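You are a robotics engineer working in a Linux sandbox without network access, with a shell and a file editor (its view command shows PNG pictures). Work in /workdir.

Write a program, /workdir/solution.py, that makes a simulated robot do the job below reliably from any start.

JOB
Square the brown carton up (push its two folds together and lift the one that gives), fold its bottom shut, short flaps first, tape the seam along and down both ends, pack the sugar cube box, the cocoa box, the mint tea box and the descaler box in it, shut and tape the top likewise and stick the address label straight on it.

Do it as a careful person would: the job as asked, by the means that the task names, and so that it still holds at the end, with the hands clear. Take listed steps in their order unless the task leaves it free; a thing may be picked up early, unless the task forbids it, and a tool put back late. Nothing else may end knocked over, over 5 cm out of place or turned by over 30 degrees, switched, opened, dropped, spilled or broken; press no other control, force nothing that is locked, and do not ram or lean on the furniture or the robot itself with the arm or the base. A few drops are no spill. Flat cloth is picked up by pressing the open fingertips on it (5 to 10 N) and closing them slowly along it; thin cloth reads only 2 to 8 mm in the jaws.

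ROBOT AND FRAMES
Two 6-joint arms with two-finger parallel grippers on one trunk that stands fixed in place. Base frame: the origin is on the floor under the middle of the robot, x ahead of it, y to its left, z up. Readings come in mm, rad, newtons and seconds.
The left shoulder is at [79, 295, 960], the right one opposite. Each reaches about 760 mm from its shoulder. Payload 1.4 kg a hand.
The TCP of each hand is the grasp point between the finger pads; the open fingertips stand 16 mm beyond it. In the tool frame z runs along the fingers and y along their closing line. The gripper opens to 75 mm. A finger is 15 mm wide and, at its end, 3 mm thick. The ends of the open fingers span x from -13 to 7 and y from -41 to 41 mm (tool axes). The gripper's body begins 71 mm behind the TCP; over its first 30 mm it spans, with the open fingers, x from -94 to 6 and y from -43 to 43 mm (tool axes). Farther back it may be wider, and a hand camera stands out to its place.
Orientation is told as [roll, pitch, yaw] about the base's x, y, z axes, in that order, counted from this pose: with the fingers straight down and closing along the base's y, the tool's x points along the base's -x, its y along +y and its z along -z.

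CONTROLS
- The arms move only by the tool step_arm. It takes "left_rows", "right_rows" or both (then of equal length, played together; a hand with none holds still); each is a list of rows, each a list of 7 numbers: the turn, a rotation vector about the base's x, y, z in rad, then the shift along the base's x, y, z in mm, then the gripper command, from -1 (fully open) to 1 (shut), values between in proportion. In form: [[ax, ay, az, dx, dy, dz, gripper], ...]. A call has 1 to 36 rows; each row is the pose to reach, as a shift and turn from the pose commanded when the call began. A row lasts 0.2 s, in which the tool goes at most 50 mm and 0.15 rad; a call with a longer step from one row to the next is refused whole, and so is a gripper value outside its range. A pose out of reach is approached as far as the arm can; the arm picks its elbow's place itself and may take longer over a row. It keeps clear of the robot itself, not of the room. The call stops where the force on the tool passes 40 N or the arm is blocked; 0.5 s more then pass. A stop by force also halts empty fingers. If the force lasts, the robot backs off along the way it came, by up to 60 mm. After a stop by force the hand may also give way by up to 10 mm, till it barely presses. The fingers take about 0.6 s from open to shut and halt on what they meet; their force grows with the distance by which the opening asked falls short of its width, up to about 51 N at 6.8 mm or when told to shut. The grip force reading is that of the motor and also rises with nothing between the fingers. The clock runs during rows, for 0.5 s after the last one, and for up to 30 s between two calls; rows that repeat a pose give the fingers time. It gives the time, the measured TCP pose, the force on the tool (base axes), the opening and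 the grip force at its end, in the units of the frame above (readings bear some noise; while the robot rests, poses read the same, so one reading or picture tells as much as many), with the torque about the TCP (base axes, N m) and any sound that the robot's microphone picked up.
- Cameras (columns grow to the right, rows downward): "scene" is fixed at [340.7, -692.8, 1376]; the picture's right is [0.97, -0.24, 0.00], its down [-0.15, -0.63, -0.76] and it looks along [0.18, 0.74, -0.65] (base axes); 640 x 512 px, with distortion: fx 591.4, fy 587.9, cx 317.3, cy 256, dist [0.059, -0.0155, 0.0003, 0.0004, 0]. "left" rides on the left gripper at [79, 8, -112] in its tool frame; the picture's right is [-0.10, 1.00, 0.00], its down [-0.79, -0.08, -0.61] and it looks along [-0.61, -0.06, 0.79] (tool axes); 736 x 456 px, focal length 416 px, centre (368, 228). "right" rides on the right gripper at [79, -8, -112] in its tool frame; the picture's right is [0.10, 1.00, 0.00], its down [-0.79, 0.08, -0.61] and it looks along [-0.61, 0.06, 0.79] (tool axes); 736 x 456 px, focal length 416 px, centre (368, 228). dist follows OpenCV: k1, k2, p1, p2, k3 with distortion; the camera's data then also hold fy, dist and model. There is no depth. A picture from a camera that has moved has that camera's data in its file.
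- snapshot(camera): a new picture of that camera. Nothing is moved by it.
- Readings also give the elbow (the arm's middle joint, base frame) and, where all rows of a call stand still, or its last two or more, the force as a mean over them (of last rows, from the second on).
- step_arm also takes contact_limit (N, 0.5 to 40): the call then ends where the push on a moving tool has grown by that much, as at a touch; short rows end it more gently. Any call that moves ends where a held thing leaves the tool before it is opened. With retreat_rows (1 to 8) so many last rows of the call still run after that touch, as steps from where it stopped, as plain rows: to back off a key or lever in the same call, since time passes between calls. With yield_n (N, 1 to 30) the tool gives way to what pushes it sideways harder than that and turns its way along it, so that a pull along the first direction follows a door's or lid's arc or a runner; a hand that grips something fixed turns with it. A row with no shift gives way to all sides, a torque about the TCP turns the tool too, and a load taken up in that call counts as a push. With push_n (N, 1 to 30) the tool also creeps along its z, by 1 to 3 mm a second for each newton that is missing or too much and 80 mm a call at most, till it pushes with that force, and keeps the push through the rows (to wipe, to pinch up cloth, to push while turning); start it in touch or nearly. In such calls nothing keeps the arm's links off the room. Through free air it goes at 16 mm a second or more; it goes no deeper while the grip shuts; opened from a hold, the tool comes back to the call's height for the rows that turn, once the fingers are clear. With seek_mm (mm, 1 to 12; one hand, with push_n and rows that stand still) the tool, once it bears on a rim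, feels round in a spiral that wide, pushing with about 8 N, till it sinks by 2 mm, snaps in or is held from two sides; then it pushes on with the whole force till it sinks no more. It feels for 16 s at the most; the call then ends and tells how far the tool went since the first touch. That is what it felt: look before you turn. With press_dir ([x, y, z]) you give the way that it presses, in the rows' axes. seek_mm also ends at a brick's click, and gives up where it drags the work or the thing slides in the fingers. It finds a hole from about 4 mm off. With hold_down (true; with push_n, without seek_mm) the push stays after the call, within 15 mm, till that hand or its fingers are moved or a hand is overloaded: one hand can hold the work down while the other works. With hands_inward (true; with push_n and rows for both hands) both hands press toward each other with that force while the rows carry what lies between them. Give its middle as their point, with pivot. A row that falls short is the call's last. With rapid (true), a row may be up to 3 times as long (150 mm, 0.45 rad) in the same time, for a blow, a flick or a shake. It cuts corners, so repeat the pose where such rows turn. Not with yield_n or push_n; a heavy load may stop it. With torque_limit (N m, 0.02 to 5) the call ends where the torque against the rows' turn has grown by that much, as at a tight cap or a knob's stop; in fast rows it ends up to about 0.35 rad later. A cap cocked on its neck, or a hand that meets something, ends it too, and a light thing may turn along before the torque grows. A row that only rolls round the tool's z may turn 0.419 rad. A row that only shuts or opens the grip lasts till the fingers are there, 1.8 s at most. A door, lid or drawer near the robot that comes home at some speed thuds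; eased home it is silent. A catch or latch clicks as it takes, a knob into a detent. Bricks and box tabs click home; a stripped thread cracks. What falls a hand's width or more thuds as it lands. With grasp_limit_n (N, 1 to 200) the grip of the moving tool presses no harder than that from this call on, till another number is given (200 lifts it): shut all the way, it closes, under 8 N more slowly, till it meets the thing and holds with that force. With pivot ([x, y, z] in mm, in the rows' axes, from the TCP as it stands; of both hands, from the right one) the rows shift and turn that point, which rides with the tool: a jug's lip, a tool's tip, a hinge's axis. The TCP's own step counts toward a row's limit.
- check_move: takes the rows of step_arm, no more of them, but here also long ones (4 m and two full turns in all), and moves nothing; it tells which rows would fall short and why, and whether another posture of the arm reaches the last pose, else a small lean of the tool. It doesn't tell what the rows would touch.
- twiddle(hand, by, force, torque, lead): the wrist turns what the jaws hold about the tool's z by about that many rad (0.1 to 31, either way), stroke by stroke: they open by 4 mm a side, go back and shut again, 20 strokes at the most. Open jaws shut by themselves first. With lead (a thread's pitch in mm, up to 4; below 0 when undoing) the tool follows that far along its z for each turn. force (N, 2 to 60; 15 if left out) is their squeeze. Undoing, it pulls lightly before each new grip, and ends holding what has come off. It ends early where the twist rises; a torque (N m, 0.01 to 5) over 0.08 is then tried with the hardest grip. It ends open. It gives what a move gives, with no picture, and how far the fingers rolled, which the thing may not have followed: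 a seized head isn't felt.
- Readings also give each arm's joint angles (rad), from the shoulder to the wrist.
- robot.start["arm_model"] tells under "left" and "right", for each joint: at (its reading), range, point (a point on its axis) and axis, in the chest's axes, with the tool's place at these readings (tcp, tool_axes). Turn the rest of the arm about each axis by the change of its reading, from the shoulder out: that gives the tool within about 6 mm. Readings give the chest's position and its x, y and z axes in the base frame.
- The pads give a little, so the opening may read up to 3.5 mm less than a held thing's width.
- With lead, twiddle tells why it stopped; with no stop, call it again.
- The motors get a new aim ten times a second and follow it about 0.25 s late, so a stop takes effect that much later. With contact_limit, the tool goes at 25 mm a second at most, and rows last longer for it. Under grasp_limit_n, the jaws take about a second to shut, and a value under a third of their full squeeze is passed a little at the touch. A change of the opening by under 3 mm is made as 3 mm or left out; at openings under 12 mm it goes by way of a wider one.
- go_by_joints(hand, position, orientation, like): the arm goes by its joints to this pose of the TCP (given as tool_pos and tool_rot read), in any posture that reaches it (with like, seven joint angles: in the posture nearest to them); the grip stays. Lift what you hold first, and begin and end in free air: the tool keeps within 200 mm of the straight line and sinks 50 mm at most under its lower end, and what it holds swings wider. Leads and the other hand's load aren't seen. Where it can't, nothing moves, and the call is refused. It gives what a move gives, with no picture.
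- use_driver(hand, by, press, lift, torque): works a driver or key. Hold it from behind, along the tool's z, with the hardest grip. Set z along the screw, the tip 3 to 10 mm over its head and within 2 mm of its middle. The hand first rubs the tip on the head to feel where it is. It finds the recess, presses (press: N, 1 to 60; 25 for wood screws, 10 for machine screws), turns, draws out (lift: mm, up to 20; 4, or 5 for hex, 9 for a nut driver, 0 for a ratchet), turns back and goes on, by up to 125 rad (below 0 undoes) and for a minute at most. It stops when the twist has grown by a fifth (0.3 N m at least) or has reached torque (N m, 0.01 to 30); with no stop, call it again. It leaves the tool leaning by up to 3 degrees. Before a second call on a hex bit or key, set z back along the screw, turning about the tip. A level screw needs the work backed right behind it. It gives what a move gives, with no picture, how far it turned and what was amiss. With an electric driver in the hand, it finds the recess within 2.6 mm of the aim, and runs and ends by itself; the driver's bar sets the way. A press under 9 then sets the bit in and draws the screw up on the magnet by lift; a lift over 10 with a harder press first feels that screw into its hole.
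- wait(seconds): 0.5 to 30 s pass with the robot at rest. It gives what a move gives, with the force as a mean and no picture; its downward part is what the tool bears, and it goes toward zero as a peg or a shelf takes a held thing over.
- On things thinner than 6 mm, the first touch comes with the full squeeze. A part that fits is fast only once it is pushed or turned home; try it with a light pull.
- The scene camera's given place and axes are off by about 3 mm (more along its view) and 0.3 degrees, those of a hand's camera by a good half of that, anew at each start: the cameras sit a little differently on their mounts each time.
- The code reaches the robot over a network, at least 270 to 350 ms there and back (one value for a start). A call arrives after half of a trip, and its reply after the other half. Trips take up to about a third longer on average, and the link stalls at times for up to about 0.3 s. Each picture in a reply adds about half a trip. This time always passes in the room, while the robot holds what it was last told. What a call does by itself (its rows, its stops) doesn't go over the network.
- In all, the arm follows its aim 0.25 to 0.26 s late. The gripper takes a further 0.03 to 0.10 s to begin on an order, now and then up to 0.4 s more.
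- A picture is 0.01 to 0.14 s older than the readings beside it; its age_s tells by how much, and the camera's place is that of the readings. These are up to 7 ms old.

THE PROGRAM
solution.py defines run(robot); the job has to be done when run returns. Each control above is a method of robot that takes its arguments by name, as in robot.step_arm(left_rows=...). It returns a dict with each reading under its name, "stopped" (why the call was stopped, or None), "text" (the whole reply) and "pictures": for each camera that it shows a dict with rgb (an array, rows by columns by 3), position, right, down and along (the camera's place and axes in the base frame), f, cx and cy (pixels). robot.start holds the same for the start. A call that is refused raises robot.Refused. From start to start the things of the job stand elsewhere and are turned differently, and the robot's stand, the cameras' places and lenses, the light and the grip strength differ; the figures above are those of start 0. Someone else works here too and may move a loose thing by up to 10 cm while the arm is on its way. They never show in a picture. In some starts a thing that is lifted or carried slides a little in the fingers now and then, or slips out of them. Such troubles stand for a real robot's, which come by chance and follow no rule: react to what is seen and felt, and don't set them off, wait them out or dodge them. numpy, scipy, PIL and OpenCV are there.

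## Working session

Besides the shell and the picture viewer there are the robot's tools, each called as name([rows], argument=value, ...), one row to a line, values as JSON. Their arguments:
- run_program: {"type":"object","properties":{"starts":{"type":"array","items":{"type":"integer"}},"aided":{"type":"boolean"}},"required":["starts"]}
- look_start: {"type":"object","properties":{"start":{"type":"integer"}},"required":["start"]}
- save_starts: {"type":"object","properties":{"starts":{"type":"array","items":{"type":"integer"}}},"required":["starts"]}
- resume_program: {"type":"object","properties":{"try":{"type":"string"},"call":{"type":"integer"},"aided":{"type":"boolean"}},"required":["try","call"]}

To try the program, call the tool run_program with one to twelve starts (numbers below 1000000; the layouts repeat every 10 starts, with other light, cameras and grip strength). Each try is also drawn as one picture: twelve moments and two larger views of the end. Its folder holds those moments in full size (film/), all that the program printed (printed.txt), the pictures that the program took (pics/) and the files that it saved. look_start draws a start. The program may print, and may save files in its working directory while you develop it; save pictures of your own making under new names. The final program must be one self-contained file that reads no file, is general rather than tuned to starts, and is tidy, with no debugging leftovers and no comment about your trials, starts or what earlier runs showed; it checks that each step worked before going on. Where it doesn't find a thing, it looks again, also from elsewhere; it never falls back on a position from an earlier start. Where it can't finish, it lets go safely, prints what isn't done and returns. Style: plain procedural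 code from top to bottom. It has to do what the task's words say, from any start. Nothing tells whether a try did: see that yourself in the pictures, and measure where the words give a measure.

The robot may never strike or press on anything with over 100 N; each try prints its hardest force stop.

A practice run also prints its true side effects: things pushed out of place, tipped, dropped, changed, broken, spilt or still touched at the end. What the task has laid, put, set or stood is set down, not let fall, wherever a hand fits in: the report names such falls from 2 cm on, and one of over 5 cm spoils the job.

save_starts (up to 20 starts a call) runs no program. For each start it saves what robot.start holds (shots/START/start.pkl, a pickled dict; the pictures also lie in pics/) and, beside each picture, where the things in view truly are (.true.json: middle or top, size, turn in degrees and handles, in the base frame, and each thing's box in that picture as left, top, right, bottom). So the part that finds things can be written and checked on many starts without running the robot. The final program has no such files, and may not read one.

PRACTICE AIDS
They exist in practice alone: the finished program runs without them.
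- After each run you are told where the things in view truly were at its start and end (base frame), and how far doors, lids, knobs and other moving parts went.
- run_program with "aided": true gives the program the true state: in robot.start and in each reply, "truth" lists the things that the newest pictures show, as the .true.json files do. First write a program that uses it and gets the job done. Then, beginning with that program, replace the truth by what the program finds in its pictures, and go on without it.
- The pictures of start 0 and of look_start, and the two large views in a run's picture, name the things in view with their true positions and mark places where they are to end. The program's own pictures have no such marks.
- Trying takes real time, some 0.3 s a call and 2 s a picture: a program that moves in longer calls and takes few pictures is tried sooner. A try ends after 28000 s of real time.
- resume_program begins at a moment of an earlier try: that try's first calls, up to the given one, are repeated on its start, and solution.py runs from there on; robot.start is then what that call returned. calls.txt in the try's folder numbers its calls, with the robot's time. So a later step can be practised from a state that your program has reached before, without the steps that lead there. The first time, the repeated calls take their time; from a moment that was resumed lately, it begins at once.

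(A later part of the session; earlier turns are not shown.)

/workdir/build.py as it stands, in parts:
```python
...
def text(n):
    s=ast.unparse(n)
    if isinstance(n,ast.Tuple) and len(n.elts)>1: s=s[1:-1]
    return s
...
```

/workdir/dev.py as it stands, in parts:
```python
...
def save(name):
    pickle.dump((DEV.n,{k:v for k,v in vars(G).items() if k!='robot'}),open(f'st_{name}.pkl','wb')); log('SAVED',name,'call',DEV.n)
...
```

run_program(starts=[1010,1011,1012,1013,1014,1015,1016,1017,1018,1019])

```text
start 1010: the program ran to its end; ended at 1659 s after 641 calls; force stops 0; side effects: none; picture: runs/186_start1010/film.png
truly, at the start (base frame, mm): brown carton middle [504.0, -58.0, 752.0], turned -106.0 degrees; sugar cube box middle [401.0, 209.0, 768.0], turned -18.0 degrees; brown carton inside top [461.0, -46.0, 828.0], turned -106.0 degrees; cocoa box middle [410.0, 299.0, 770.0], turned -9.0 degrees; mint tea box middle [548.0, 166.0, 770.0], turned -7.0 degrees; descaler box middle [545.0, 283.0, 765.0], turned -19.0 degrees; address label middle [659.0, 215.0, 825.0], turned -108.0 degrees; brown carton front bottom flap middle [418.0, -33.0, 752.0], turned to 0.0 degrees (shut 90.0, open 0.0); brown carton left bottom flap middle [431.0, -6.0, 758.0], turned to 0.0 degrees (shut 90.0, open 0.0); brown carton back bottom flap middle [376.0, -177.0, 761.0], turned to 0.0 degrees (shut 90.0, open 0.0); brown carton right bottom flap middle [372.0, -207.0, 754.0], turned to -0.0 degrees (shut 90.0, open 0.0); brown carton left wall middle [512.0, -29.0, 758.0], turned to 2.0 degrees (shut 90.0, open 0.0); brown carton back wall middle [462.0, -202.0, 761.0], turned to 178.0 degrees (shut 90.0, open 0.0); brown carton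 right wall middle [453.0, -231.0, 754.0], turned to 2.0 degrees (shut 90.0, open 0.0); brown carton left top flap middle [594.0, -53.0, 758.0], turned to 0.0 degrees (shut 90.0, open 0.0); brown carton front top flap middle [589.0, -83.0, 752.0], turned to 0.0 degrees (shut 90.0, open 0.0)
truly, at the end (base frame, mm): brown carton middle [552.0, -21.0, 802.0], turned -38.0 degrees; address label middle [481.0, -110.0, 856.0], turned -127.0 degrees; teal t-shirt middle [488.0, 542.0, 799.0], its own corners (two of the hem, then the upper outer ends) [[495.0, 450.0, 758.0], [470.0, 553.0, 757.0], [612.0, 462.0, 767.0], [428.0, 475.0, 756.0]], the middle of its top edge [519.0, 651.0, 759.0], 12% lying open; kit crate middle [510.0, 551.0, 792.0], turned 0.0 degrees; red tape gun middle [504.0, -402.0, 779.0], turned -7.0 degrees
truly, parts that move: brown carton front bottom flap turns from 90 (shut) to 0 (open) degrees: 0 at the start, -1.6 to 90.6 on the way, 90 at the end; brown carton left bottom flap turns from 90 (shut) to 0 (open) degrees: 0 at the start, 0 to 163.7 on the way, 89.7 at the end; brown carton back bottom flap turns from 90 (shut) to 0 (open) degrees: 0 at the start, 0 to 90.6 on the way, 90 at the end; brown carton right bottom flap turns from 90 (shut) to 0 (open) degrees: -0 at the start, -0 to 165 on the way, 89.7 at the end; brown carton left wall turns from 90 (shut) to 0 (open) degrees: 2 at the start, 2 to 135 on the way, 89.2 at the end; brown carton back wall turns from 90 (shut) to 0 (open) degrees: 178 at the start, 45 to 178 on the way, 90.8 at the end; brown carton right wall turns from 90 (shut) to 0 (open) degrees: 2 at the start, 2 to 135 on the way, 89.2 at the end; brown carton left top flap turns from 90 (shut) to 0 (open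) degrees: 0 at the start, -117.4 to 132.1 on the way, 89.8 at the end
Could not pack the descaler box: a move was cut short (stopped in row 4 (left hand): the held thing left the tool; the commanded pose is now the measured one).
The carton is packed, taped and labelled.

start 1011: the program ran to its end; ended at 1815 s after 694 calls; force stops 0; side effects: none; picture: runs/186_start1011/film.png
truly, at the start (base frame, mm): brown carton middle [526.0, 3.0, 752.0], turned -111.0 degrees; sugar cube box middle [404.0, 217.0, 768.0], turned -25.0 degrees; brown carton inside top [485.0, 19.0, 828.0], turned -111.0 degrees; cocoa box middle [395.0, 318.0, 770.0], turned 11.0 degrees; mint tea box middle [541.0, 225.0, 770.0], turned 28.0 degrees; descaler box middle [549.0, 333.0, 765.0], turned -4.0 degrees; address label middle [646.0, 282.0, 825.0], turned -89.0 degrees; brown carton back bottom flap middle [390.0, -106.0, 761.0], turned to 0.0 degrees (shut 90.0, open 0.0); brown carton right bottom flap middle [383.0, -135.0, 754.0], turned to -0.0 degrees (shut 90.0, open 0.0); brown carton front bottom flap middle [443.0, 34.0, 752.0], turned to 0.0 degrees (shut 90.0, open 0.0); brown carton left bottom flap middle [458.0, 61.0, 758.0], turned to 0.0 degrees (shut 90.0, open 0.0); brown carton back wall middle [473.0, -137.0, 761.0], turned to 178.0 degrees (shut 90.0, open 0.0); brown carton right wall middle [463.0, -166.0, 754.0], turned to 2.0 degrees (shut 90.0, open 0.0); brown carton left wall middle [537.0, 31.0, 758.0], turned to 2.0 degrees (shut 90.0, open 0.0); brown carton back top flap middle [556.0, -169.0, 761.0], turned to 0.0 degrees (shut 90.0, open 0.0); brown carton right top flap middle [542.0, -196.0, 754.0], turned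 to -0.0 degrees (shut 90.0, open 0.0)
truly, at the end (base frame, mm): brown carton middle [569.0, -56.0, 802.0], turned -38.0 degrees; address label middle [506.0, -136.0, 855.0], turned -125.0 degrees; teal t-shirt middle [488.0, 592.0, 799.0], its own corners (two of the hem, then the upper outer ends) [[495.0, 500.0, 758.0], [470.0, 603.0, 757.0], [612.0, 512.0, 767.0], [428.0, 525.0, 756.0]], the middle of its top edge [519.0, 701.0, 759.0], 12% lying open; kit crate middle [510.0, 601.0, 792.0], turned 0.0 degrees; red tape gun middle [494.0, -332.0, 779.0], turned -5.0 degrees
truly, parts that move: brown carton back bottom flap turns from 90 (shut) to 0 (open) degrees: 0 at the start, 0 to 90.6 on the way, 90 at the end; brown carton right bottom flap turns from 90 (shut) to 0 (open) degrees: -0 at the start, -0 to 164.1 on the way, 89.7 at the end; brown carton front bottom flap turns from 90 (shut) to 0 (open) degrees: 0 at the start, -1.1 to 90.6 on the way, 90 at the end; brown carton left bottom flap turns from 90 (shut) to 0 (open) degrees: 0 at the start, 0 to 165.3 on the way, 89.7 at the end; brown carton back wall turns from 90 (shut) to 0 (open) degrees: 178 at the start, 45 to 178 on the way, 90.8 at the end; brown carton right wall turns from 90 (shut) to 0 (open) degrees: 2 at the start, 2 to 96.5 on the way, 89.2 at the end; brown carton left wall turns from 90 (shut) to 0 (open) degrees: 2 at the start, 2 to 135 on the way, 89.2 at the end; brown carton back top flap turns from 90 (shut) to 0 (open) degrees: 0 at the start, -1.2 to 90.3 on the way, 89.9 at the end
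The carton is packed, taped and labelled.

start 1012: the program ran to its end; ended at 1907 s after 722 calls; force stops 0; side effects: none; picture: runs/186_start1012/film.png
truly, at the start (base frame, mm): brown carton middle [455.0, 44.0, 752.0], turned -90.0 degrees; sugar cube box middle [360.0, 244.0, 768.0], turned 0.0 degrees; brown carton inside top [410.0, 44.0, 828.0], turned -90.0 degrees; cocoa box middle [360.0, 344.0, 770.0], turned 0.0 degrees; mint tea box middle [485.0, 244.0, 770.0], turned 0.0 degrees; descaler box middle [485.0, 344.0, 765.0], turned 0.0 degrees; address label middle [614.0, 269.0, 825.0], turned -90.0 degrees; brown carton front bottom flap middle [366.0, 44.0, 752.0], turned to 0.0 degrees (shut 90.0, open 0.0); brown carton left bottom flap middle [370.0, 74.0, 758.0], turned to 0.0 degrees (shut 90.0, open 0.0); brown carton back bottom flap middle [366.0, -106.0, 761.0], turned to 0.0 degrees (shut 90.0, open 0.0); brown carton right bottom flap middle [370.0, -136.0, 754.0], turned to -0.0 degrees (shut 90.0, open 0.0); brown carton left wall middle [455.0, 74.0, 758.0], turned to 2.0 degrees (shut 90.0, open 0.0); brown carton back wall middle [455.0, -106.0, 761.0], turned to 178.0 degrees (shut 90.0, open 0.0); brown carton right wall middle [455.0, -136.0, 754.0], turned to 2.0 degrees (shut 90.0, open 0.0); brown carton left top flap middle [540.0, 74.0, 758.0], turned to 0.0 degrees (shut 90.0, open 0.0); brown carton front top flap middle [544.0, 44.0, 752.0], turned to 0.0 degrees (shut 90.0, open 0.0)
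truly, at the end (base frame, mm): brown carton middle [569.0, -56.0, 802.0], turned -40.0 degrees; address label middle [497.0, -141.0, 855.0], turned -129.0 degrees; teal t-shirt middle [438.0, 592.0, 799.0], its own corners (two of the hem, then the upper outer ends) [[445.0, 500.0, 758.0], [420.0, 603.0, 757.0], [562.0, 512.0, 767.0], [378.0, 525.0, 756.0]], the middle of its top edge [469.0, 701.0, 759.0], 12% lying open; kit crate middle [460.0, 601.0, 792.0], turned 0.0 degrees; red tape gun middle [474.0, -330.0, 779.0], turned 0.0 degrees
truly, parts that move: brown carton front bottom flap turns from 90 (shut) to 0 (open) degrees: 0 at the start, -0.7 to 90.6 on the way, 90 at the end; brown carton left bottom flap turns from 90 (shut) to 0 (open) degrees: 0 at the start, 0 to 163.8 on the way, 89.7 at the end; brown carton back bottom flap turns from 90 (shut) to 0 (open) degrees: 0 at the start, 0 to 90.6 on the way, 90 at the end; brown carton right bottom flap turns from 90 (shut) to 0 (open) degrees: -0 at the start, -0 to 165.2 on the way, 89.7 at the end; brown carton left wall turns from 90 (shut) to 0 (open) degrees: 2 at the start, 2 to 135 on the way, 89.2 at the end; brown carton back wall turns from 90 (shut) to 0 (open) degrees: 178 at the start, 45 to 178 on the way, 90.8 at the end; brown carton right wall turns from 90 (shut) to 0 (open) degrees: 2 at the start, 2 to 135 on the way, 89.2 at the end; brown carton left top flap turns from 90 (shut) to 0 (open) degrees: 0 at the start, -69.7 to 132.1 on the way, 89.8 at the end
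Could not tape the seam: the tape did not run off in one piece.
The carton is packed, taped and labelled.

start 1013: the program ran to its end; ended at 1810 s after 682 calls; force stops 0; side effects: none; picture: runs/186_start1013/film.png
truly, at the start (base frame, mm): brown carton middle [481.0, -40.0, 752.0], turned -99.0 degrees; sugar cube box middle [356.0, 161.0, 768.0], turned -14.0 degrees; brown carton inside top [437.0, -33.0, 828.0], turned -99.0 degrees; cocoa box middle [366.0, 269.0, 770.0], turned -18.0 degrees; mint tea box middle [470.0, 143.0, 770.0], turned -1.0 degrees; descaler box middle [480.0, 221.0, 765.0], turned 7.0 degrees; address label middle [599.0, 174.0, 825.0], turned -95.0 degrees; brown carton back bottom flap middle [370.0, -175.0, 761.0], turned to 0.0 degrees (shut 90.0, open 0.0); brown carton front bottom flap middle [393.0, -27.0, 752.0], turned to 0.0 degrees (shut 90.0, open 0.0); brown carton left bottom flap middle [401.0, 3.0, 758.0], turned to 0.0 degrees (shut 90.0, open 0.0); brown carton right bottom flap middle [370.0, -205.0, 754.0], turned to -0.0 degrees (shut 90.0, open 0.0); brown carton back wall middle [458.0, -188.0, 761.0], turned to 178.0 degrees (shut 90.0, open 0.0); brown carton left wall middle [485.0, -10.0, 758.0], turned to 2.0 degrees (shut 90.0, open 0.0); brown carton right wall middle [454.0, -218.0, 754.0], turned to 2.0 degrees (shut 90.0, open 0.0); brown carton back top flap middle [546.0, -201.0, 761.0], turned to 0.0 degrees (shut 90.0, open 0.0); brown carton left top flap middle [569.0, -23.0, 758.0], turned to 0.0 degrees (shut 90.0, open 0.0)
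truly, at the end (base frame, mm): brown carton middle [527.0, -43.0, 802.0], turned -44.0 degrees; address label middle [453.0, -122.0, 855.0], turned -134.0 degrees; teal t-shirt middle [438.0, 492.0, 799.0], its own corners (two of the hem, then the upper outer ends) [[445.0, 400.0, 758.0], [420.0, 503.0, 757.0], [561.0, 412.0, 767.0], [378.0, 425.0, 756.0]], the middle of its top edge [469.0, 601.0, 759.0], 12% lying open; kit crate middle [460.0, 501.0, 792.0], turned 0.0 degrees
truly, parts that move: brown carton back bottom flap turns from 90 (shut) to 0 (open) degrees: 0 at the start, -2.9 to 90.6 on the way, 90 at the end; brown carton front bottom flap turns from 90 (shut) to 0 (open) degrees: 0 at the start, -2.5 to 90.4 on the way, 90 at the end; brown carton left bottom flap turns from 90 (shut) to 0 (open) degrees: 0 at the start, 0 to 163.4 on the way, 89.7 at the end; brown carton right bottom flap turns from 90 (shut) to 0 (open) degrees: -0 at the start, -0 to 165.8 on the way, 89.7 at the end; brown carton back wall turns from 90 (shut) to 0 (open) degrees: 178 at the start, 45 to 178 on the way, 90.7 at the end; brown carton left wall turns from 90 (shut) to 0 (open) degrees: 2 at the start, 2 to 135 on the way, 89.3 at the end; brown carton right wall turns from 90 (shut) to 0 (open) degrees: 2 at the start, 2 to 135 on the way, 89.3 at the end; brown carton back top flap turns from 90 (shut) to 0 (open) degrees: 0 at the start, -0.4 to 90.3 on the way, 89.9 at the end
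Could not pack the descaler box: the descaler box is not where it was.
The carton is packed, taped and labelled.

start 1014: the program ran to its end; ended at 1822 s after 665 calls; force stops 1, the hardest at 40 N; side effects: none; picture: runs/186_start1014/film.png
truly, at the start (base frame, mm): brown carton middle [405.0, -56.0, 752.0], turned -90.0 degrees; sugar cube box middle [310.0, 144.0, 768.0], turned 0.0 degrees; brown carton inside top [360.0, -56.0, 828.0], turned -90.0 degrees; cocoa box middle [310.0, 244.0, 770.0], turned 0.0 degrees; mint tea box middle [435.0, 144.0, 770.0], turned 0.0 degrees; descaler box middle [435.0, 244.0, 765.0], turned 0.0 degrees; address label middle [564.0, 169.0, 825.0], turned -90.0 degrees; brown carton left bottom flap middle [320.0, -26.0, 758.0], turned to 0.0 degrees (shut 90.0, open 0.0); brown carton front bottom flap middle [316.0, -56.0, 752.0], turned to 0.0 degrees (shut 90.0, open 0.0); brown carton left wall middle [405.0, -26.0, 758.0], turned to 2.0 degrees (shut 90.0, open 0.0); brown carton back bottom flap middle [316.0, -206.0, 761.0], turned to 0.0 degrees (shut 90.0, open 0.0); brown carton back wall middle [405.0, -206.0, 761.0], turned to 178.0 degrees (shut 90.0, open 0.0); brown carton left top flap middle [490.0, -26.0, 758.0], turned to 0.0 degrees (shut 90.0, open 0.0); brown carton front top flap middle [494.0, -56.0, 752.0], turned to 0.0 degrees (shut 90.0, open 0.0); brown carton back top flap middle [494.0, -206.0, 761.0], turned to 0.0 degrees (shut 90.0, open 0.0); label feeder middle [590.0, 169.0, 787.0], turned -90.0 degrees
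truly, at the end (base frame, mm): brown carton middle [544.0, -74.0, 802.0], turned -43.0 degrees; address label middle [468.0, -153.0, 855.0], turned -133.0 degrees; teal t-shirt middle [388.0, 492.0, 799.0], its own corners (two of the hem, then the upper outer ends) [[395.0, 400.0, 758.0], [370.0, 503.0, 757.0], [511.0, 412.0, 767.0], [328.0, 425.0, 756.0]], the middle of its top edge [419.0, 601.0, 759.0], 12% lying open; kit crate middle [410.0, 501.0, 792.0], turned 0.0 degrees; red tape gun middle [430.0, -427.0, 779.0], turned 0.0 degrees; brown carton back wall middle [441.0, -188.0, 802.0], turned to 90.8 degrees (shut 90.0, open 0.0)
truly, parts that move: brown carton left bottom flap turns from 90 (shut) to 0 (open) degrees: 0 at the start, 0 to 164.7 on the way, 89.7 at the end; brown carton front bottom flap turns from 90 (shut) to 0 (open) degrees: 0 at the start, -1.7 to 90.6 on the way, 90 at the end; brown carton left wall turns from 90 (shut) to 0 (open) degrees: 2 at the start, 2 to 135 on the way, 89.2 at the end; brown carton back bottom flap turns from 90 (shut) to 0 (open) degrees: 0 at the start, -1.5 to 90.6 on the way, 90 at the end; brown carton back wall turns from 90 (shut) to 0 (open) degrees: 178 at the start, 45 to 178 on the way, 90.8 at the end; brown carton left top flap turns from 90 (shut) to 0 (open) degrees: 0 at the start, -118.8 to 132.1 on the way, 89.9 at the end; brown carton front top flap turns from 90 (shut) to 0 (open) degrees: 0 at the start, 0 to 90.3 on the way, 90.1 at the end; brown carton back top flap turns from 90 (shut) to 0 (open) degrees: 0 at the start, -1 to 90.3 on the way, 90.1 at the end
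Could not open the carton: a move was cut short (stopped in row 7 (left hand): the force on the tool passed its limit at 40 N (the readings are from after the stop); the commanded pose is now the measured one).
The carton is packed, taped and labelled.

start 1015: the program ran to its end; ended at 2359 s after 880 calls; force stops 0; side effects: none; picture: runs/186_start1015/film.png
truly, at the start (base frame, mm): brown carton middle [508.0, -119.0, 752.0], turned -74.0 degrees; sugar cube box middle [424.0, 153.0, 768.0], turned 20.0 degrees; brown carton inside top [465.0, -131.0, 828.0], turned -74.0 degrees; cocoa box middle [412.0, 259.0, 770.0], turned -13.0 degrees; mint tea box middle [537.0, 156.0, 770.0], turned -15.0 degrees; descaler box middle [534.0, 264.0, 765.0], turned -2.0 degrees; address label middle [668.0, 182.0, 825.0], turned -69.0 degrees; brown carton left bottom flap middle [418.0, -113.0, 758.0], turned to 0.0 degrees (shut 90.0, open 0.0); brown carton front bottom flap middle [423.0, -143.0, 752.0], turned to 0.0 degrees (shut 90.0, open 0.0); brown carton left wall middle [500.0, -90.0, 758.0], turned to 2.0 degrees (shut 90.0, open 0.0); brown carton back bottom flap middle [464.0, -287.0, 761.0], turned to 0.0 degrees (shut 90.0, open 0.0); brown carton right bottom flap middle [477.0, -315.0, 754.0], turned to -0.0 degrees (shut 90.0, open 0.0); brown carton back wall middle [550.0, -263.0, 761.0], turned to 178.0 degrees (shut 90.0, open 0.0); brown carton left top flap middle [582.0, -66.0, 758.0], turned to 0.0 degrees (shut 90.0, open 0.0); brown carton front top flap middle [594.0, -94.0, 752.0], turned to 0.0 degrees (shut 90.0, open 0.0); brown carton right wall middle [558.0, -292.0, 754.0], turned to 2.0 degrees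 (shut 90.0, open 0.0)
truly, at the end (base frame, mm): brown carton middle [546.0, -43.0, 802.0], turned -35.0 degrees; address label middle [491.0, -131.0, 855.0], turned -128.0 degrees; teal t-shirt middle [488.0, 492.0, 799.0], its own corners (two of the hem, then the upper outer ends) [[495.0, 400.0, 758.0], [470.0, 503.0, 757.0], [611.0, 412.0, 767.0], [428.0, 425.0, 756.0]], the middle of its top edge [519.0, 601.0, 759.0], 12% lying open; kit crate middle [510.0, 501.0, 792.0], turned 0.0 degrees; red tape gun middle [498.0, -465.0, 779.0], turned 2.0 degrees; brown carton back wall middle [458.0, -169.0, 802.0], turned to 90.8 degrees (shut 90.0, open 0.0)
truly, parts that move: brown carton left bottom flap turns from 90 (shut) to 0 (open) degrees: 0 at the start, 0 to 162.5 on the way, 89.7 at the end; brown carton front bottom flap turns from 90 (shut) to 0 (open) degrees: 0 at the start, -1.6 to 90.5 on the way, 89.9 at the end; brown carton left wall turns from 90 (shut) to 0 (open) degrees: 2 at the start, 2 to 135 on the way, 89.2 at the end; brown carton back bottom flap turns from 90 (shut) to 0 (open) degrees: 0 at the start, -1.5 to 90.6 on the way, 90 at the end; brown carton right bottom flap turns from 90 (shut) to 0 (open) degrees: -0 at the start, -0 to 165.3 on the way, 89.7 at the end; brown carton back wall turns from 90 (shut) to 0 (open) degrees: 178 at the start, 45 to 178 on the way, 90.8 at the end; brown carton left top flap turns from 90 (shut) to 0 (open) degrees: 0 at the start, -112.1 to 132.1 on the way, 89.8 at the end; brown carton front top flap turns from 90 (shut) to 0 (open) degrees: 0 at the start, -0.1 to 90.3 on the way, 90.1 at the end
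Could not tape the seam: the tape does not go down the far end.
Could not tape the seam: the tape does not go down the far end.
The carton is packed, taped and labelled.

start 1016: the program ran to its end; ended at 1773 s after 644 calls; force stops 0; side effects: none; picture: runs/186_start1016/film.png
truly, at the start (base frame, mm): brown carton middle [404.0, -16.0, 752.0], turned -71.0 degrees; sugar cube box middle [374.0, 192.0, 768.0], turned -26.0 degrees; brown carton inside top [362.0, -31.0, 828.0], turned -71.0 degrees; cocoa box middle [349.0, 291.0, 770.0], turned 20.0 degrees; mint tea box middle [482.0, 179.0, 770.0], turned -5.0 degrees; descaler box middle [480.0, 288.0, 765.0], turned -7.0 degrees; address label middle [618.0, 214.0, 825.0], turned -84.0 degrees; brown carton left bottom flap middle [314.0, -16.0, 758.0], turned to 0.0 degrees (shut 90.0, open 0.0); brown carton front bottom flap middle [320.0, -46.0, 752.0], turned to 0.0 degrees (shut 90.0, open 0.0); brown carton left wall middle [394.0, 12.0, 758.0], turned to 2.0 degrees (shut 90.0, open 0.0); brown carton back bottom flap middle [370.0, -187.0, 761.0], turned to 0.0 degrees (shut 90.0, open 0.0); brown carton left top flap middle [474.0, 41.0, 758.0], turned to 0.0 degrees (shut 90.0, open 0.0); brown carton front top flap middle [488.0, 13.0, 752.0], turned to 0.0 degrees (shut 90.0, open 0.0); brown carton back wall middle [454.0, -157.0, 761.0], turned to 178.0 degrees (shut 90.0, open 0.0); brown carton right bottom flap middle [384.0, -214.0, 754.0], turned to -0.0 degrees (shut 90.0, open 0.0); brown carton right wall middle [464.0, -186.0, 754.0], turned to 2.0 degrees (shut 90.0, open 0.0)
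truly, at the end (base frame, mm): brown carton middle [565.0, -55.0, 802.0], turned -40.0 degrees; address label middle [492.0, -140.0, 856.0], turned -129.0 degrees; teal t-shirt middle [438.0, 542.0, 799.0], its own corners (two of the hem, then the upper outer ends) [[445.0, 450.0, 758.0], [420.0, 553.0, 757.0], [562.0, 462.0, 767.0], [378.0, 475.0, 756.0]], the middle of its top edge [469.0, 651.0, 759.0], 12% lying open; kit crate middle [460.0, 551.0, 792.0], turned 0.0 degrees
truly, parts that move: brown carton left bottom flap turns from 90 (shut) to 0 (open) degrees: 0 at the start, 0 to 164.3 on the way, 89.7 at the end; brown carton front bottom flap turns from 90 (shut) to 0 (open) degrees: 0 at the start, 0 to 90.5 on the way, 90 at the end; brown carton left wall turns from 90 (shut) to 0 (open) degrees: 2 at the start, 2 to 135 on the way, 89.1 at the end; brown carton back bottom flap turns from 90 (shut) to 0 (open) degrees: 0 at the start, 0 to 90.6 on the way, 90 at the end; brown carton left top flap turns from 90 (shut) to 0 (open) degrees: 0 at the start, -119.4 to 132.1 on the way, 89.8 at the end; brown carton front top flap turns from 90 (shut) to 0 (open) degrees: 0 at the start, -1.5 to 90.3 on the way, 90.1 at the end; brown carton back wall turns from 90 (shut) to 0 (open) degrees: 178 at the start, 45 to 178 on the way, 90.9 at the end; brown carton right bottom flap turns from 90 (shut) to 0 (open) degrees: -0 at the start, -0 to 165 on the way, 89.7 at the end
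The carton is packed, taped and labelled.

start 1017: the program ran to its end; ended at 2739 s after 1074 calls; force stops 0; side effects: none; picture: runs/186_start1017/film.png
truly, at the start (base frame, mm): sugar cube box middle [405.0, 127.0, 768.0], turned 2.0 degrees; brown carton inside top [484.0, -26.0, 828.0], turned -98.0 degrees; cocoa box middle [400.0, 220.0, 770.0], turned -14.0 degrees; mint tea box middle [521.0, 132.0, 770.0], turned -21.0 degrees; descaler box middle [526.0, 240.0, 765.0], turned 16.0 degrees; address label middle [688.0, 152.0, 825.0], turned -100.0 degrees; brown carton back bottom flap middle [419.0, -168.0, 761.0], turned to 0.0 degrees (shut 90.0, open 0.0); brown carton front bottom flap middle [440.0, -20.0, 752.0], turned to 0.0 degrees (shut 90.0, open 0.0); brown carton left bottom flap middle [448.0, 9.0, 758.0], turned to 0.0 degrees (shut 90.0, open 0.0); brown carton right bottom flap middle [418.0, -199.0, 754.0], turned to -0.0 degrees (shut 90.0, open 0.0); brown carton back wall middle [507.0, -181.0, 761.0], turned to 178.0 degrees (shut 90.0, open 0.0); brown carton left wall middle [532.0, -3.0, 758.0], turned to 2.0 degrees (shut 90.0, open 0.0); brown carton right wall middle [502.0, -211.0, 754.0], turned to 2.0 degrees (shut 90.0, open 0.0); teal t-shirt middle [487.0, 493.0, 799.0], its own corners (two of the hem, then the upper outer ends) [[495.0, 400.0, 758.0], [469.0, 503.0, 757.0], [611.0, 412.0, 767.0], [428.0, 425.0, 756.0]], the middle of its top edge [519.0, 601.0, 759.0], 12% lying open; kit crate middle [510.0, 501.0, 792.0], turned 0.0 degrees; brown carton back top flap middle [594.0, -194.0, 761.0], turned to 0.0 degrees (shut 90.0, open 0.0)
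truly, at the end (base frame, mm): brown carton middle [585.0, 8.0, 802.0], turned -36.0 degrees; address label middle [523.0, -78.0, 855.0], turned -126.0 degrees; teal t-shirt middle [487.0, 493.0, 799.0], its own corners (two of the hem, then the upper outer ends) [[495.0, 400.0, 758.0], [469.0, 503.0, 757.0], [611.0, 412.0, 767.0], [428.0, 425.0, 756.0]], the middle of its top edge [519.0, 601.0, 759.0], 12% lying open; kit crate middle [510.0, 501.0, 792.0], turned 0.0 degrees; red tape gun middle [522.0, -433.0, 779.0], turned 8.0 degrees
truly, parts that move: brown carton back bottom flap turns from 90 (shut) to 0 (open) degrees: 0 at the start, -1.5 to 90.6 on the way, 90 at the end; brown carton front bottom flap turns from 90 (shut) to 0 (open) degrees: 0 at the start, -2.2 to 90.6 on the way, 90 at the end; brown carton left bottom flap turns from 90 (shut) to 0 (open) degrees: 0 at the start, 0 to 164.1 on the way, 89.7 at the end; brown carton right bottom flap turns from 90 (shut) to 0 (open) degrees: -0 at the start, -0 to 162.7 on the way, 89.7 at the end; brown carton back wall turns from 90 (shut) to 0 (open) degrees: 178 at the start, 45 to 178 on the way, 90.8 at the end; brown carton left wall turns from 90 (shut) to 0 (open) degrees: 2 at the start, 2 to 135 on the way, 89.2 at the end; brown carton right wall turns from 90 (shut) to 0 (open) degrees: 2 at the start, 2 to 135 on the way, 89.2 at the end; brown carton back top flap turns from 90 (shut) to 0 (open) degrees: 0 at the start, -0.8 to 90.3 on the way, 90 at the end
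Could not tape the seam: the tape does not go down the far end.
Could not tape the seam: the tape does not go down the far end.
Could not tape the seam: the tape does not go down the far end.
Could not tape the seam: the tape does not go down the far end.
Could not tape the seam: the tape does not go down the far end.
Could not put the tape gun back: the tape gun is not back in its place.
The carton is packed, taped and labelled.

start 1018: the program ran to its end; ended at 1940 s after 717 calls; force stops 0; side effects: none; picture: runs/186_start1018/film.png
truly, at the start (base frame, mm): brown carton middle [417.0, -5.0, 752.0], turned -76.0 degrees; sugar cube box middle [326.0, 263.0, 768.0], turned -11.0 degrees; brown carton inside top [374.0, -16.0, 828.0], turned -76.0 degrees; cocoa box middle [288.0, 351.0, 770.0], turned 13.0 degrees; mint tea box middle [460.0, 238.0, 770.0], turned 13.0 degrees; descaler box middle [415.0, 369.0, 765.0], turned -14.0 degrees; address label middle [554.0, 250.0, 825.0], turned -87.0 degrees; brown carton left bottom flap middle [327.0, 3.0, 758.0], turned to 0.0 degrees (shut 90.0, open 0.0); brown carton front bottom flap middle [331.0, -27.0, 752.0], turned to 0.0 degrees (shut 90.0, open 0.0); brown carton left wall middle [410.0, 24.0, 758.0], turned to 2.0 degrees (shut 90.0, open 0.0); brown carton back bottom flap middle [368.0, -172.0, 761.0], turned to 0.0 degrees (shut 90.0, open 0.0); brown carton left top flap middle [492.0, 45.0, 758.0], turned to 0.0 degrees (shut 90.0, open 0.0); brown carton right bottom flap middle [379.0, -200.0, 754.0], turned to -0.0 degrees (shut 90.0, open 0.0); brown carton back wall middle [454.0, -150.0, 761.0], turned to 178.0 degrees (shut 90.0, open 0.0); brown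 carton front top flap middle [503.0, 17.0, 752.0], turned to 0.0 degrees (shut 90.0, open 0.0); brown carton right wall middle [461.0, -180.0, 754.0], turned to 2.0 degrees (shut 90.0, open 0.0)
truly, at the end (base frame, mm): brown carton middle [552.0, -31.0, 802.0], turned -38.0 degrees; address label middle [483.0, -119.0, 856.0], turned -128.0 degrees; teal t-shirt middle [388.0, 592.0, 799.0], its own corners (two of the hem, then the upper outer ends) [[395.0, 500.0, 758.0], [370.0, 603.0, 757.0], [512.0, 512.0, 767.0], [328.0, 525.0, 756.0]], the middle of its top edge [419.0, 701.0, 759.0], 12% lying open; kit crate middle [410.0, 601.0, 792.0], turned 0.0 degrees
truly, parts that move: brown carton left bottom flap turns from 90 (shut) to 0 (open) degrees: 0 at the start, 0 to 164.3 on the way, 89.7 at the end; brown carton front bottom flap turns from 90 (shut) to 0 (open) degrees: 0 at the start, -2 to 90.6 on the way, 90 at the end; brown carton left wall turns from 90 (shut) to 0 (open) degrees: 2 at the start, 2 to 135 on the way, 89.2 at the end; brown carton back bottom flap turns from 90 (shut) to 0 (open) degrees: 0 at the start, 0 to 90.6 on the way, 90 at the end; brown carton left top flap turns from 90 (shut) to 0 (open) degrees: 0 at the start, -67.2 to 132.1 on the way, 89.8 at the end; brown carton right bottom flap turns from 90 (shut) to 0 (open) degrees: -0 at the start, -0 to 164.9 on the way, 89.7 at the end; brown carton back wall turns from 90 (shut) to 0 (open) degrees: 178 at the start, 45 to 178 on the way, 90.8 at the end; brown carton front top flap turns from 90 (shut) to 0 (open) degrees: 0 at the start, -0.2 to 90.3 on the way, 90.1 at the end
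Could not pack the mint tea box: the mint tea box is not where it was.
The carton is packed, taped and labelled.

start 1019: the program ran to its end; ended at 1715 s after 651 calls; force stops 0; side effects: none; picture: runs/186_start1019/film.png
truly, at the start (base frame, mm): brown carton middle [457.0, -44.0, 752.0], turned -97.0 degrees; sugar cube box middle [348.0, 178.0, 768.0], turned -21.0 degrees; brown carton inside top [412.0, -38.0, 828.0], turned -97.0 degrees; cocoa box middle [351.0, 278.0, 770.0], turned 5.0 degrees; mint tea box middle [507.0, 197.0, 770.0], turned -14.0 degrees; descaler box middle [509.0, 302.0, 765.0], turned 36.0 degrees; address label middle [631.0, 236.0, 825.0], turned -85.0 degrees; brown carton front bottom flap middle [368.0, -32.0, 752.0], turned to 0.0 degrees (shut 90.0, open 0.0); brown carton left bottom flap middle [376.0, -3.0, 758.0], turned to 0.0 degrees (shut 90.0, open 0.0); brown carton back bottom flap middle [349.0, -181.0, 761.0], turned to 0.0 degrees (shut 90.0, open 0.0); brown carton right bottom flap middle [349.0, -211.0, 754.0], turned to -0.0 degrees (shut 90.0, open 0.0); brown carton left wall middle [460.0, -14.0, 758.0], turned to 2.0 degrees (shut 90.0, open 0.0); brown carton back wall middle [437.0, -192.0, 761.0], turned to 178.0 degrees (shut 90.0, open 0.0); brown carton right wall middle [433.0, -223.0, 754.0], turned to 2.0 degrees (shut 90.0, open 0.0); brown carton left top flap middle [545.0, -25.0, 758.0], turned to 0.0 degrees (shut 90.0, open 0.0); brown carton front top flap middle [545.0, -55.0, 752.0], turned to 0.0 degrees (shut 90.0, open 0.0)
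truly, at the end (base frame, mm): brown carton middle [559.0, -36.0, 802.0], turned -33.0 degrees; address label middle [500.0, -131.0, 855.0], turned -122.0 degrees; teal t-shirt middle [438.0, 542.0, 799.0], its own corners (two of the hem, then the upper outer ends) [[445.0, 450.0, 758.0], [420.0, 553.0, 757.0], [562.0, 462.0, 767.0], [378.0, 475.0, 756.0]], the middle of its top edge [469.0, 651.0, 759.0], 12% lying open; kit crate middle [460.0, 551.0, 792.0], turned 0.0 degrees; red tape gun middle [449.0, -399.0, 779.0], turned -3.0 degrees
truly, parts that move: brown carton front bottom flap turns from 90 (shut) to 0 (open) degrees: 0 at the start, -0.9 to 90.6 on the way, 90 at the end; brown carton left bottom flap turns from 90 (shut) to 0 (open) degrees: 0 at the start, 0 to 164.5 on the way, 89.7 at the end; brown carton back bottom flap turns from 90 (shut) to 0 (open) degrees: 0 at the start, 0 to 90.6 on the way, 90 at the end; brown carton right bottom flap turns from 90 (shut) to 0 (open) degrees: -0 at the start, -0 to 165 on the way, 89.7 at the end; brown carton left wall turns from 90 (shut) to 0 (open) degrees: 2 at the start, 2 to 135 on the way, 89.2 at the end; brown carton back wall turns from 90 (shut) to 0 (open) degrees: 178 at the start, 45 to 178 on the way, 90.8 at the end; brown carton right wall turns from 90 (shut) to 0 (open) degrees: 2 at the start, 2 to 135 on the way, 89.2 at the end; brown carton left top flap turns from 90 (shut) to 0 (open) degrees: 0 at the start, -117.7 to 132.1 on the way, 89.8 at the end
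The carton is packed, taped and labelled.
```

```bash
cd /workdir; ls runs/186_start1017 runs/186_start1017/film; python3 -c "
from PIL import Image
print(Image.open('runs/186_start1017/film.png').size)"; ls runs/186_start1017/pics | grep png | tr '\n' ' ' | cut -c900-4000
```

```text
runs/186_start1017:
calls.txt
film
film.png
pics
printed.txt
solution.py

runs/186_start1017/film:
00_0s.png
01_566s.png
02_1076s.png
03_1614s.png
04_1857s.png
05_2026s.png
06_2191s.png
07_2356s.png
08_2399s.png
09_2603s.png
10_2669s.png
11_2739s.png
(1280, 1000)
cene.png 248_scene.png 262_scene.png 264_right.png 283_right.png 295_left.png 297_scene.png 311_scene.png 352_scene.png 353_scene.png 354_scene.png 355_scene.png 357_right.png 366_left.png 368_scene.png 377_scene.png 427_scene.png 428_scene.png 431_scene.png 441_scene.png 444_scene.png 456_scene.png 459_scene.png 469_scene.png 471_scene.png 485_scene.png 488_scene.png 497_scene.png 499_left.png 509_scene.png 518_left.png 523_left.png 530_scene.png 539_left.png 544_left.png 552_scene.png 561_left.png 563_left.png 572_scene.png 581_left.png 584_scene.png 596_scene.png 598_scene.png 610_scene.png 613_scene.png 635_scene.png 637_scene.png 648_scene.png 650_scene.png 662_scene.png 664_right.png 675_left.png 677_scene.png 689_scene.png 738_scene.png 739_scene.png 740_scene.png 741_scene.png 743_right.png 752_left.png 754_scene.png 766_scene.png 810_scene.png 811_scene.png 812_scene.png 813_scene.png 815_right.png 824_left.png 826_scene.png 838_scene.png 878_scene.png 879_scene.png 880_scene.png 881_scene.png 883_right.png 895_left.png 897_scene.png 909_scene.png 949_scene.png 950_scene.png 951_scene.png 952_scene.png 955_scene.png 965_scene.png 967_right.png 981_left.png 983_scene.png 997_scene.png 
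```

View /workdir/runs/186_start1017/film.png

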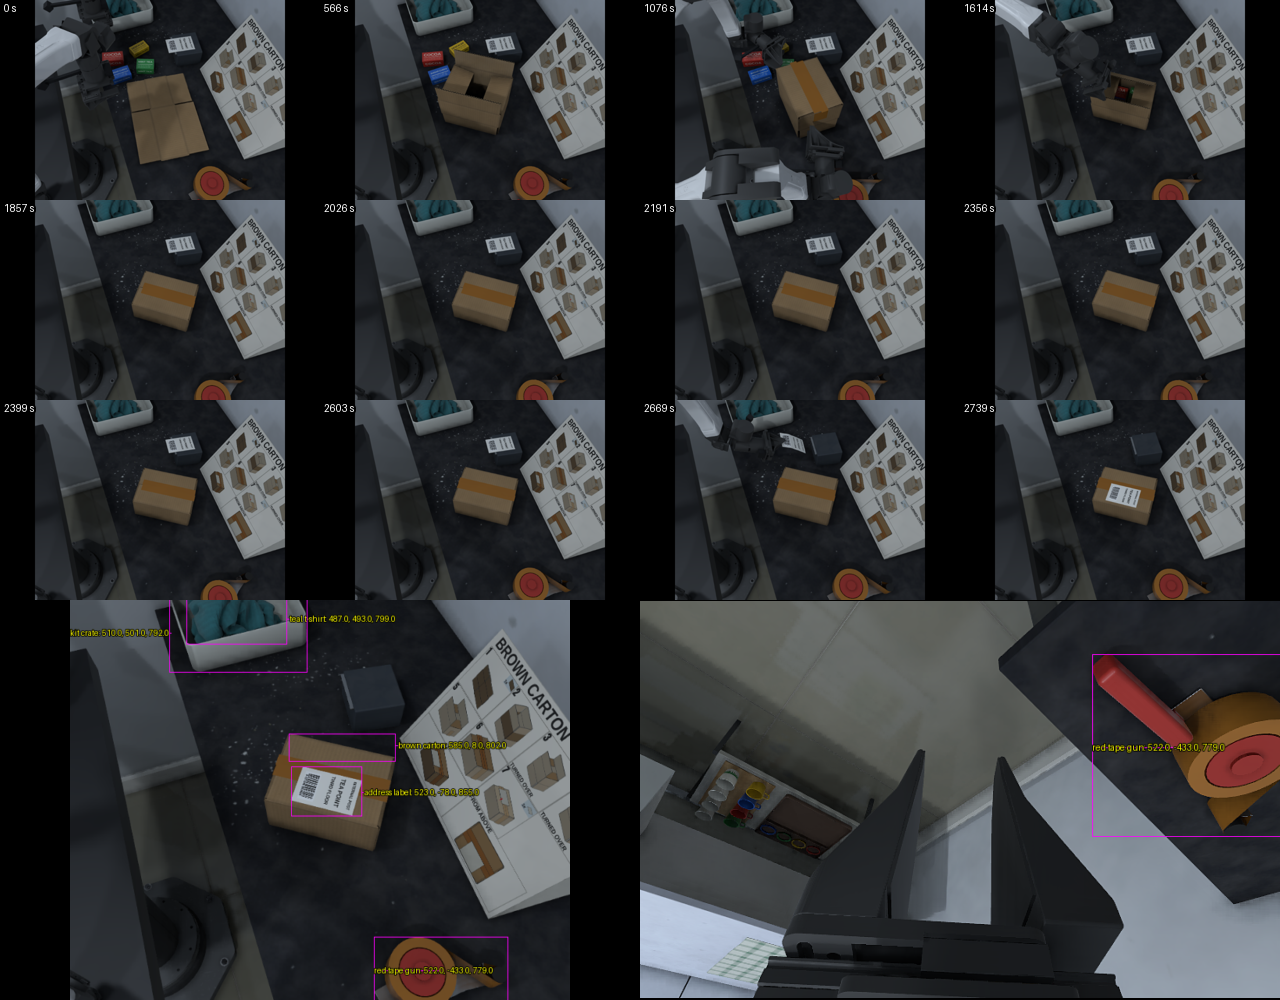

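```bash
cd /workdir && sed -n 712,730p runs/186_start1017/calls.txt | cut -c1-260; cat runs/186_start1017/printed.txt; grep -h "sounds" runs/1[578]*/dbg.txt | sed "s/.*', '\([^']*\)'\]/\1/" | awk '{print gsub(/rip/,"rip")}' | sort | uniq -c; grep "  tail" runs/1[578]*/dbg.txt | cut -c1-150
```

```text
712 1896.6 s step_arm
713 1897.9 s step_arm
714 1899.1 s step_arm
715 1900.4 s step_arm
716 1901.6 s step_arm
717 1903.2 s step_arm
718 1904.8 s step_arm
719 1906.7 s step_arm
720 1908.2 s step_arm
721 1909.7 s step_arm
722 1910.9 s step_arm
723 1911.3 s snapshot
724 1913.2 s step_arm
725 1914.5 s step_arm
726 1915.8 s step_arm
727 1917.1 s step_arm
728 1921.3 s step_arm
729 1924.4 s step_arm
730 1926.1 s step_arm
Could not tape the seam: the tape does not go down the far end.
Could not tape the seam: the tape does not go down the far end.
Could not tape the seam: the tape does not go down the far end.
Could not tape the seam: the tape does not go down the far end.
Could not tape the seam: the tape does not go down the far end.
Could not put the tape gun back: the tape gun is not back in its place.
The carton is packed, taped and labelled.
      4 1
     51 2
     68 3
      1 4
runs/153_start85/dbg.txt:  tail [1.  1.  1.  1.  1.  0.3 0.  0.  0.  0.  0.  0.  0.  0.  0.  0.  0.  0.  0. ]
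runs/154_start95/dbg.txt:  tail [1.  1.  1.  1.  0.7 0.  0.  0.  0.  0.  0.  0.  0.  0.  0.  0.  0.  0.  0. ]
runs/180_start123/dbg.txt:  tail [1.  1.  1.  1.  1.  1.  1.  1.  1.  0.6 0.  0.  0.  0.  0.  0.  0.  0.  0. ]
runs/180_start138/dbg.txt:  tail [1.  1.  1.  1.  0.2 0.  0.  0.  0.  0.  0.  0.  0.  0.  0.  0.  0.  0.  0. ]
```

```bash
cd /workdir && ls runs/186_start1015/pics | grep "left.png" | tr '\n' ' '; echo; ls runs/180_start138/pics | grep "left.png" | tr '\n' ' '; echo;  ls runs/180_start123/pics | grep "left.png" | tr '\n' ' '; sed -n '/^def overlook/,/^def /p' sight.py; sed -n '/^GUN_SOLIDS/,/^HUB/p' sight.py | head -20; grep -n "GUN_BALLS=" *.py | grep -v "_v\|keep\|solution\|final" | cut -c1-300
```

```text
000_left.png 041_left.png 045_left.png 048_left.png 050_left.png 053_left.png 055_left.png 058_left.png 060_left.png 063_left.png 065_left.png 068_left.png 070_left.png 073_left.png 281_left.png 345_left.png 378_left.png 446_left.png 476_left.png 617_left.png 635_left.png 638_left.png 653_left.png 658_left.png 672_left.png 677_left.png 696_left.png 811_left.png 892_left.png 
000_left.png 041_left.png 045_left.png 048_left.png 050_left.png 053_left.png 055_left.png 058_left.png 060_left.png 063_left.png 065_left.png 068_left.png 070_left.png 073_left.png 153_left.png 155_left.png 285_left.png 359_left.png 391_left.png 534_left.png 547_left.png 550_left.png 566_left.png 569_left.png 584_left.png 589_left.png 605_left.png 686_left.png 714_left.png 742_left.png 834_left.png 
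000_left.png 041_left.png 045_left.png 048_left.png 050_left.png 053_left.png 055_left.png 058_left.png 060_left.png 063_left.png 066_left.png 068_left.png 071_left.png 073_left.png 274_left.png 329_left.png 400_left.png 474_left.png 492_left.png 495_left.png 513_left.png 518_left.png 537_left.png 542_left.png 559_left.png 686_left.png 769_left.png def overlook(h,target,distance,aside=0.,elevation=1.15):
    """A picture of the target from a free pose of a hand, or None where there is none."""
    things=obstacles(); heading=azimuth(target-shoulder(h))+aside
    ways=product(np.arange(-1.2,1.21,0.3),np.arange(-0.45,0.31,0.15),(1,1.2,0.85,1.45))
    for turn,rise,scale in sorted(ways,key=lambda way: abs(way[0])*0.4+abs(way[1])+abs(way[2]-1)):
        M=looking(h,target,heading+turn,elevation+rise,distance*scale)
        if room(h,M)>0.1 and M[0,3]>180 and M[2,3]>TABLE+120 and clearances(h,angles(h,M),75,things).min()>25:
            travel(**{h:M},openings={h:75}); return snap(h)
    return None
def glances(h,target,distance):
GUN_SOLIDS=[block((-295,20,-15),(-160,45,15)),block((-60,-14,-29),(14,45,29)),*[ap(pose(HUB,Rz(a)),block((-51,-21,-29),(51,21,29))) for a in np.arange(4)*PI/4]]
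GUN_RED=[block((-295,22,-13),(-165,43,13)),HUB+[(36*np.cos(a),36*np.sin(a),26) for a in np.arange(20)*PI/10]]
# The leaflet's frame lies in the middle of its front edge, the label's in its middle.
LEAFLET=slab(np.array([0,-210,0]),(134,0,265),(0,420,0),(2,0,-1))
LABEL=block((-57,-38,-0.2),(57,38,0.2))
FEEDER=block((-35,-61,-75),(86,61,0))
def appearance(name):
    """A thing's colour, the parts that show it, and the height of its frame."""
    if name in BOXES:
        size=G.sizes[name]; return BOXES[name][0],[block(-size/2,size/2)],TABLE+size[2]/2
    return {'tape gun':('red',GUN_RED,779),'label':('white',[LABEL],825),'leaflet':('white',[LEAFLET],TABLE)}[name]
def solids(name):
    """Slabs that hold a thing, where it stands."""
    if name=='tape gun': parts=GUN_SOLIDS
    elif name=='beyond the boxes': parts=[block((250,0,0),(700,60,95))]
    elif name=='label': parts=[FEEDER,LABEL]
    elif name=='feeder': parts=[FEEDER]
    else: parts=appearance(name)[1]
    return ap(G.things[name],parts)
def carton(frame,skew,flaps):
sight.py:9:GUN_BALLS=np.array([(0,0,0,30),(-50,15,0,38),(-105,59,0,62),(-180,32,0,22),(-230,32,0,22),(-280,32,0,22)],float)
```

```bash
cd /workdir && python3 - <<'E'
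from PIL import Image,ImageDraw
import numpy as np
fs=['186_start1015/pics/345_left','186_start1015/pics/446_left','180_start138/pics/359_left','180_start123/pics/769_left']
W=Image.new('RGB',(736*2,456*2))
for k,f in enumerate(fs):
    a=(255*(np.array(Image.open(f'runs/{f}.png').convert('RGB'))/255.)**0.6).astype('u1'); i=Image.fromarray(a); ImageDraw.Draw(i).text((3,3),f,fill=(255,255,0)); W.paste(i,(k%2*736,k//2*456))
W.save('tmp/m.png')
E
```

```text
(no output)
```

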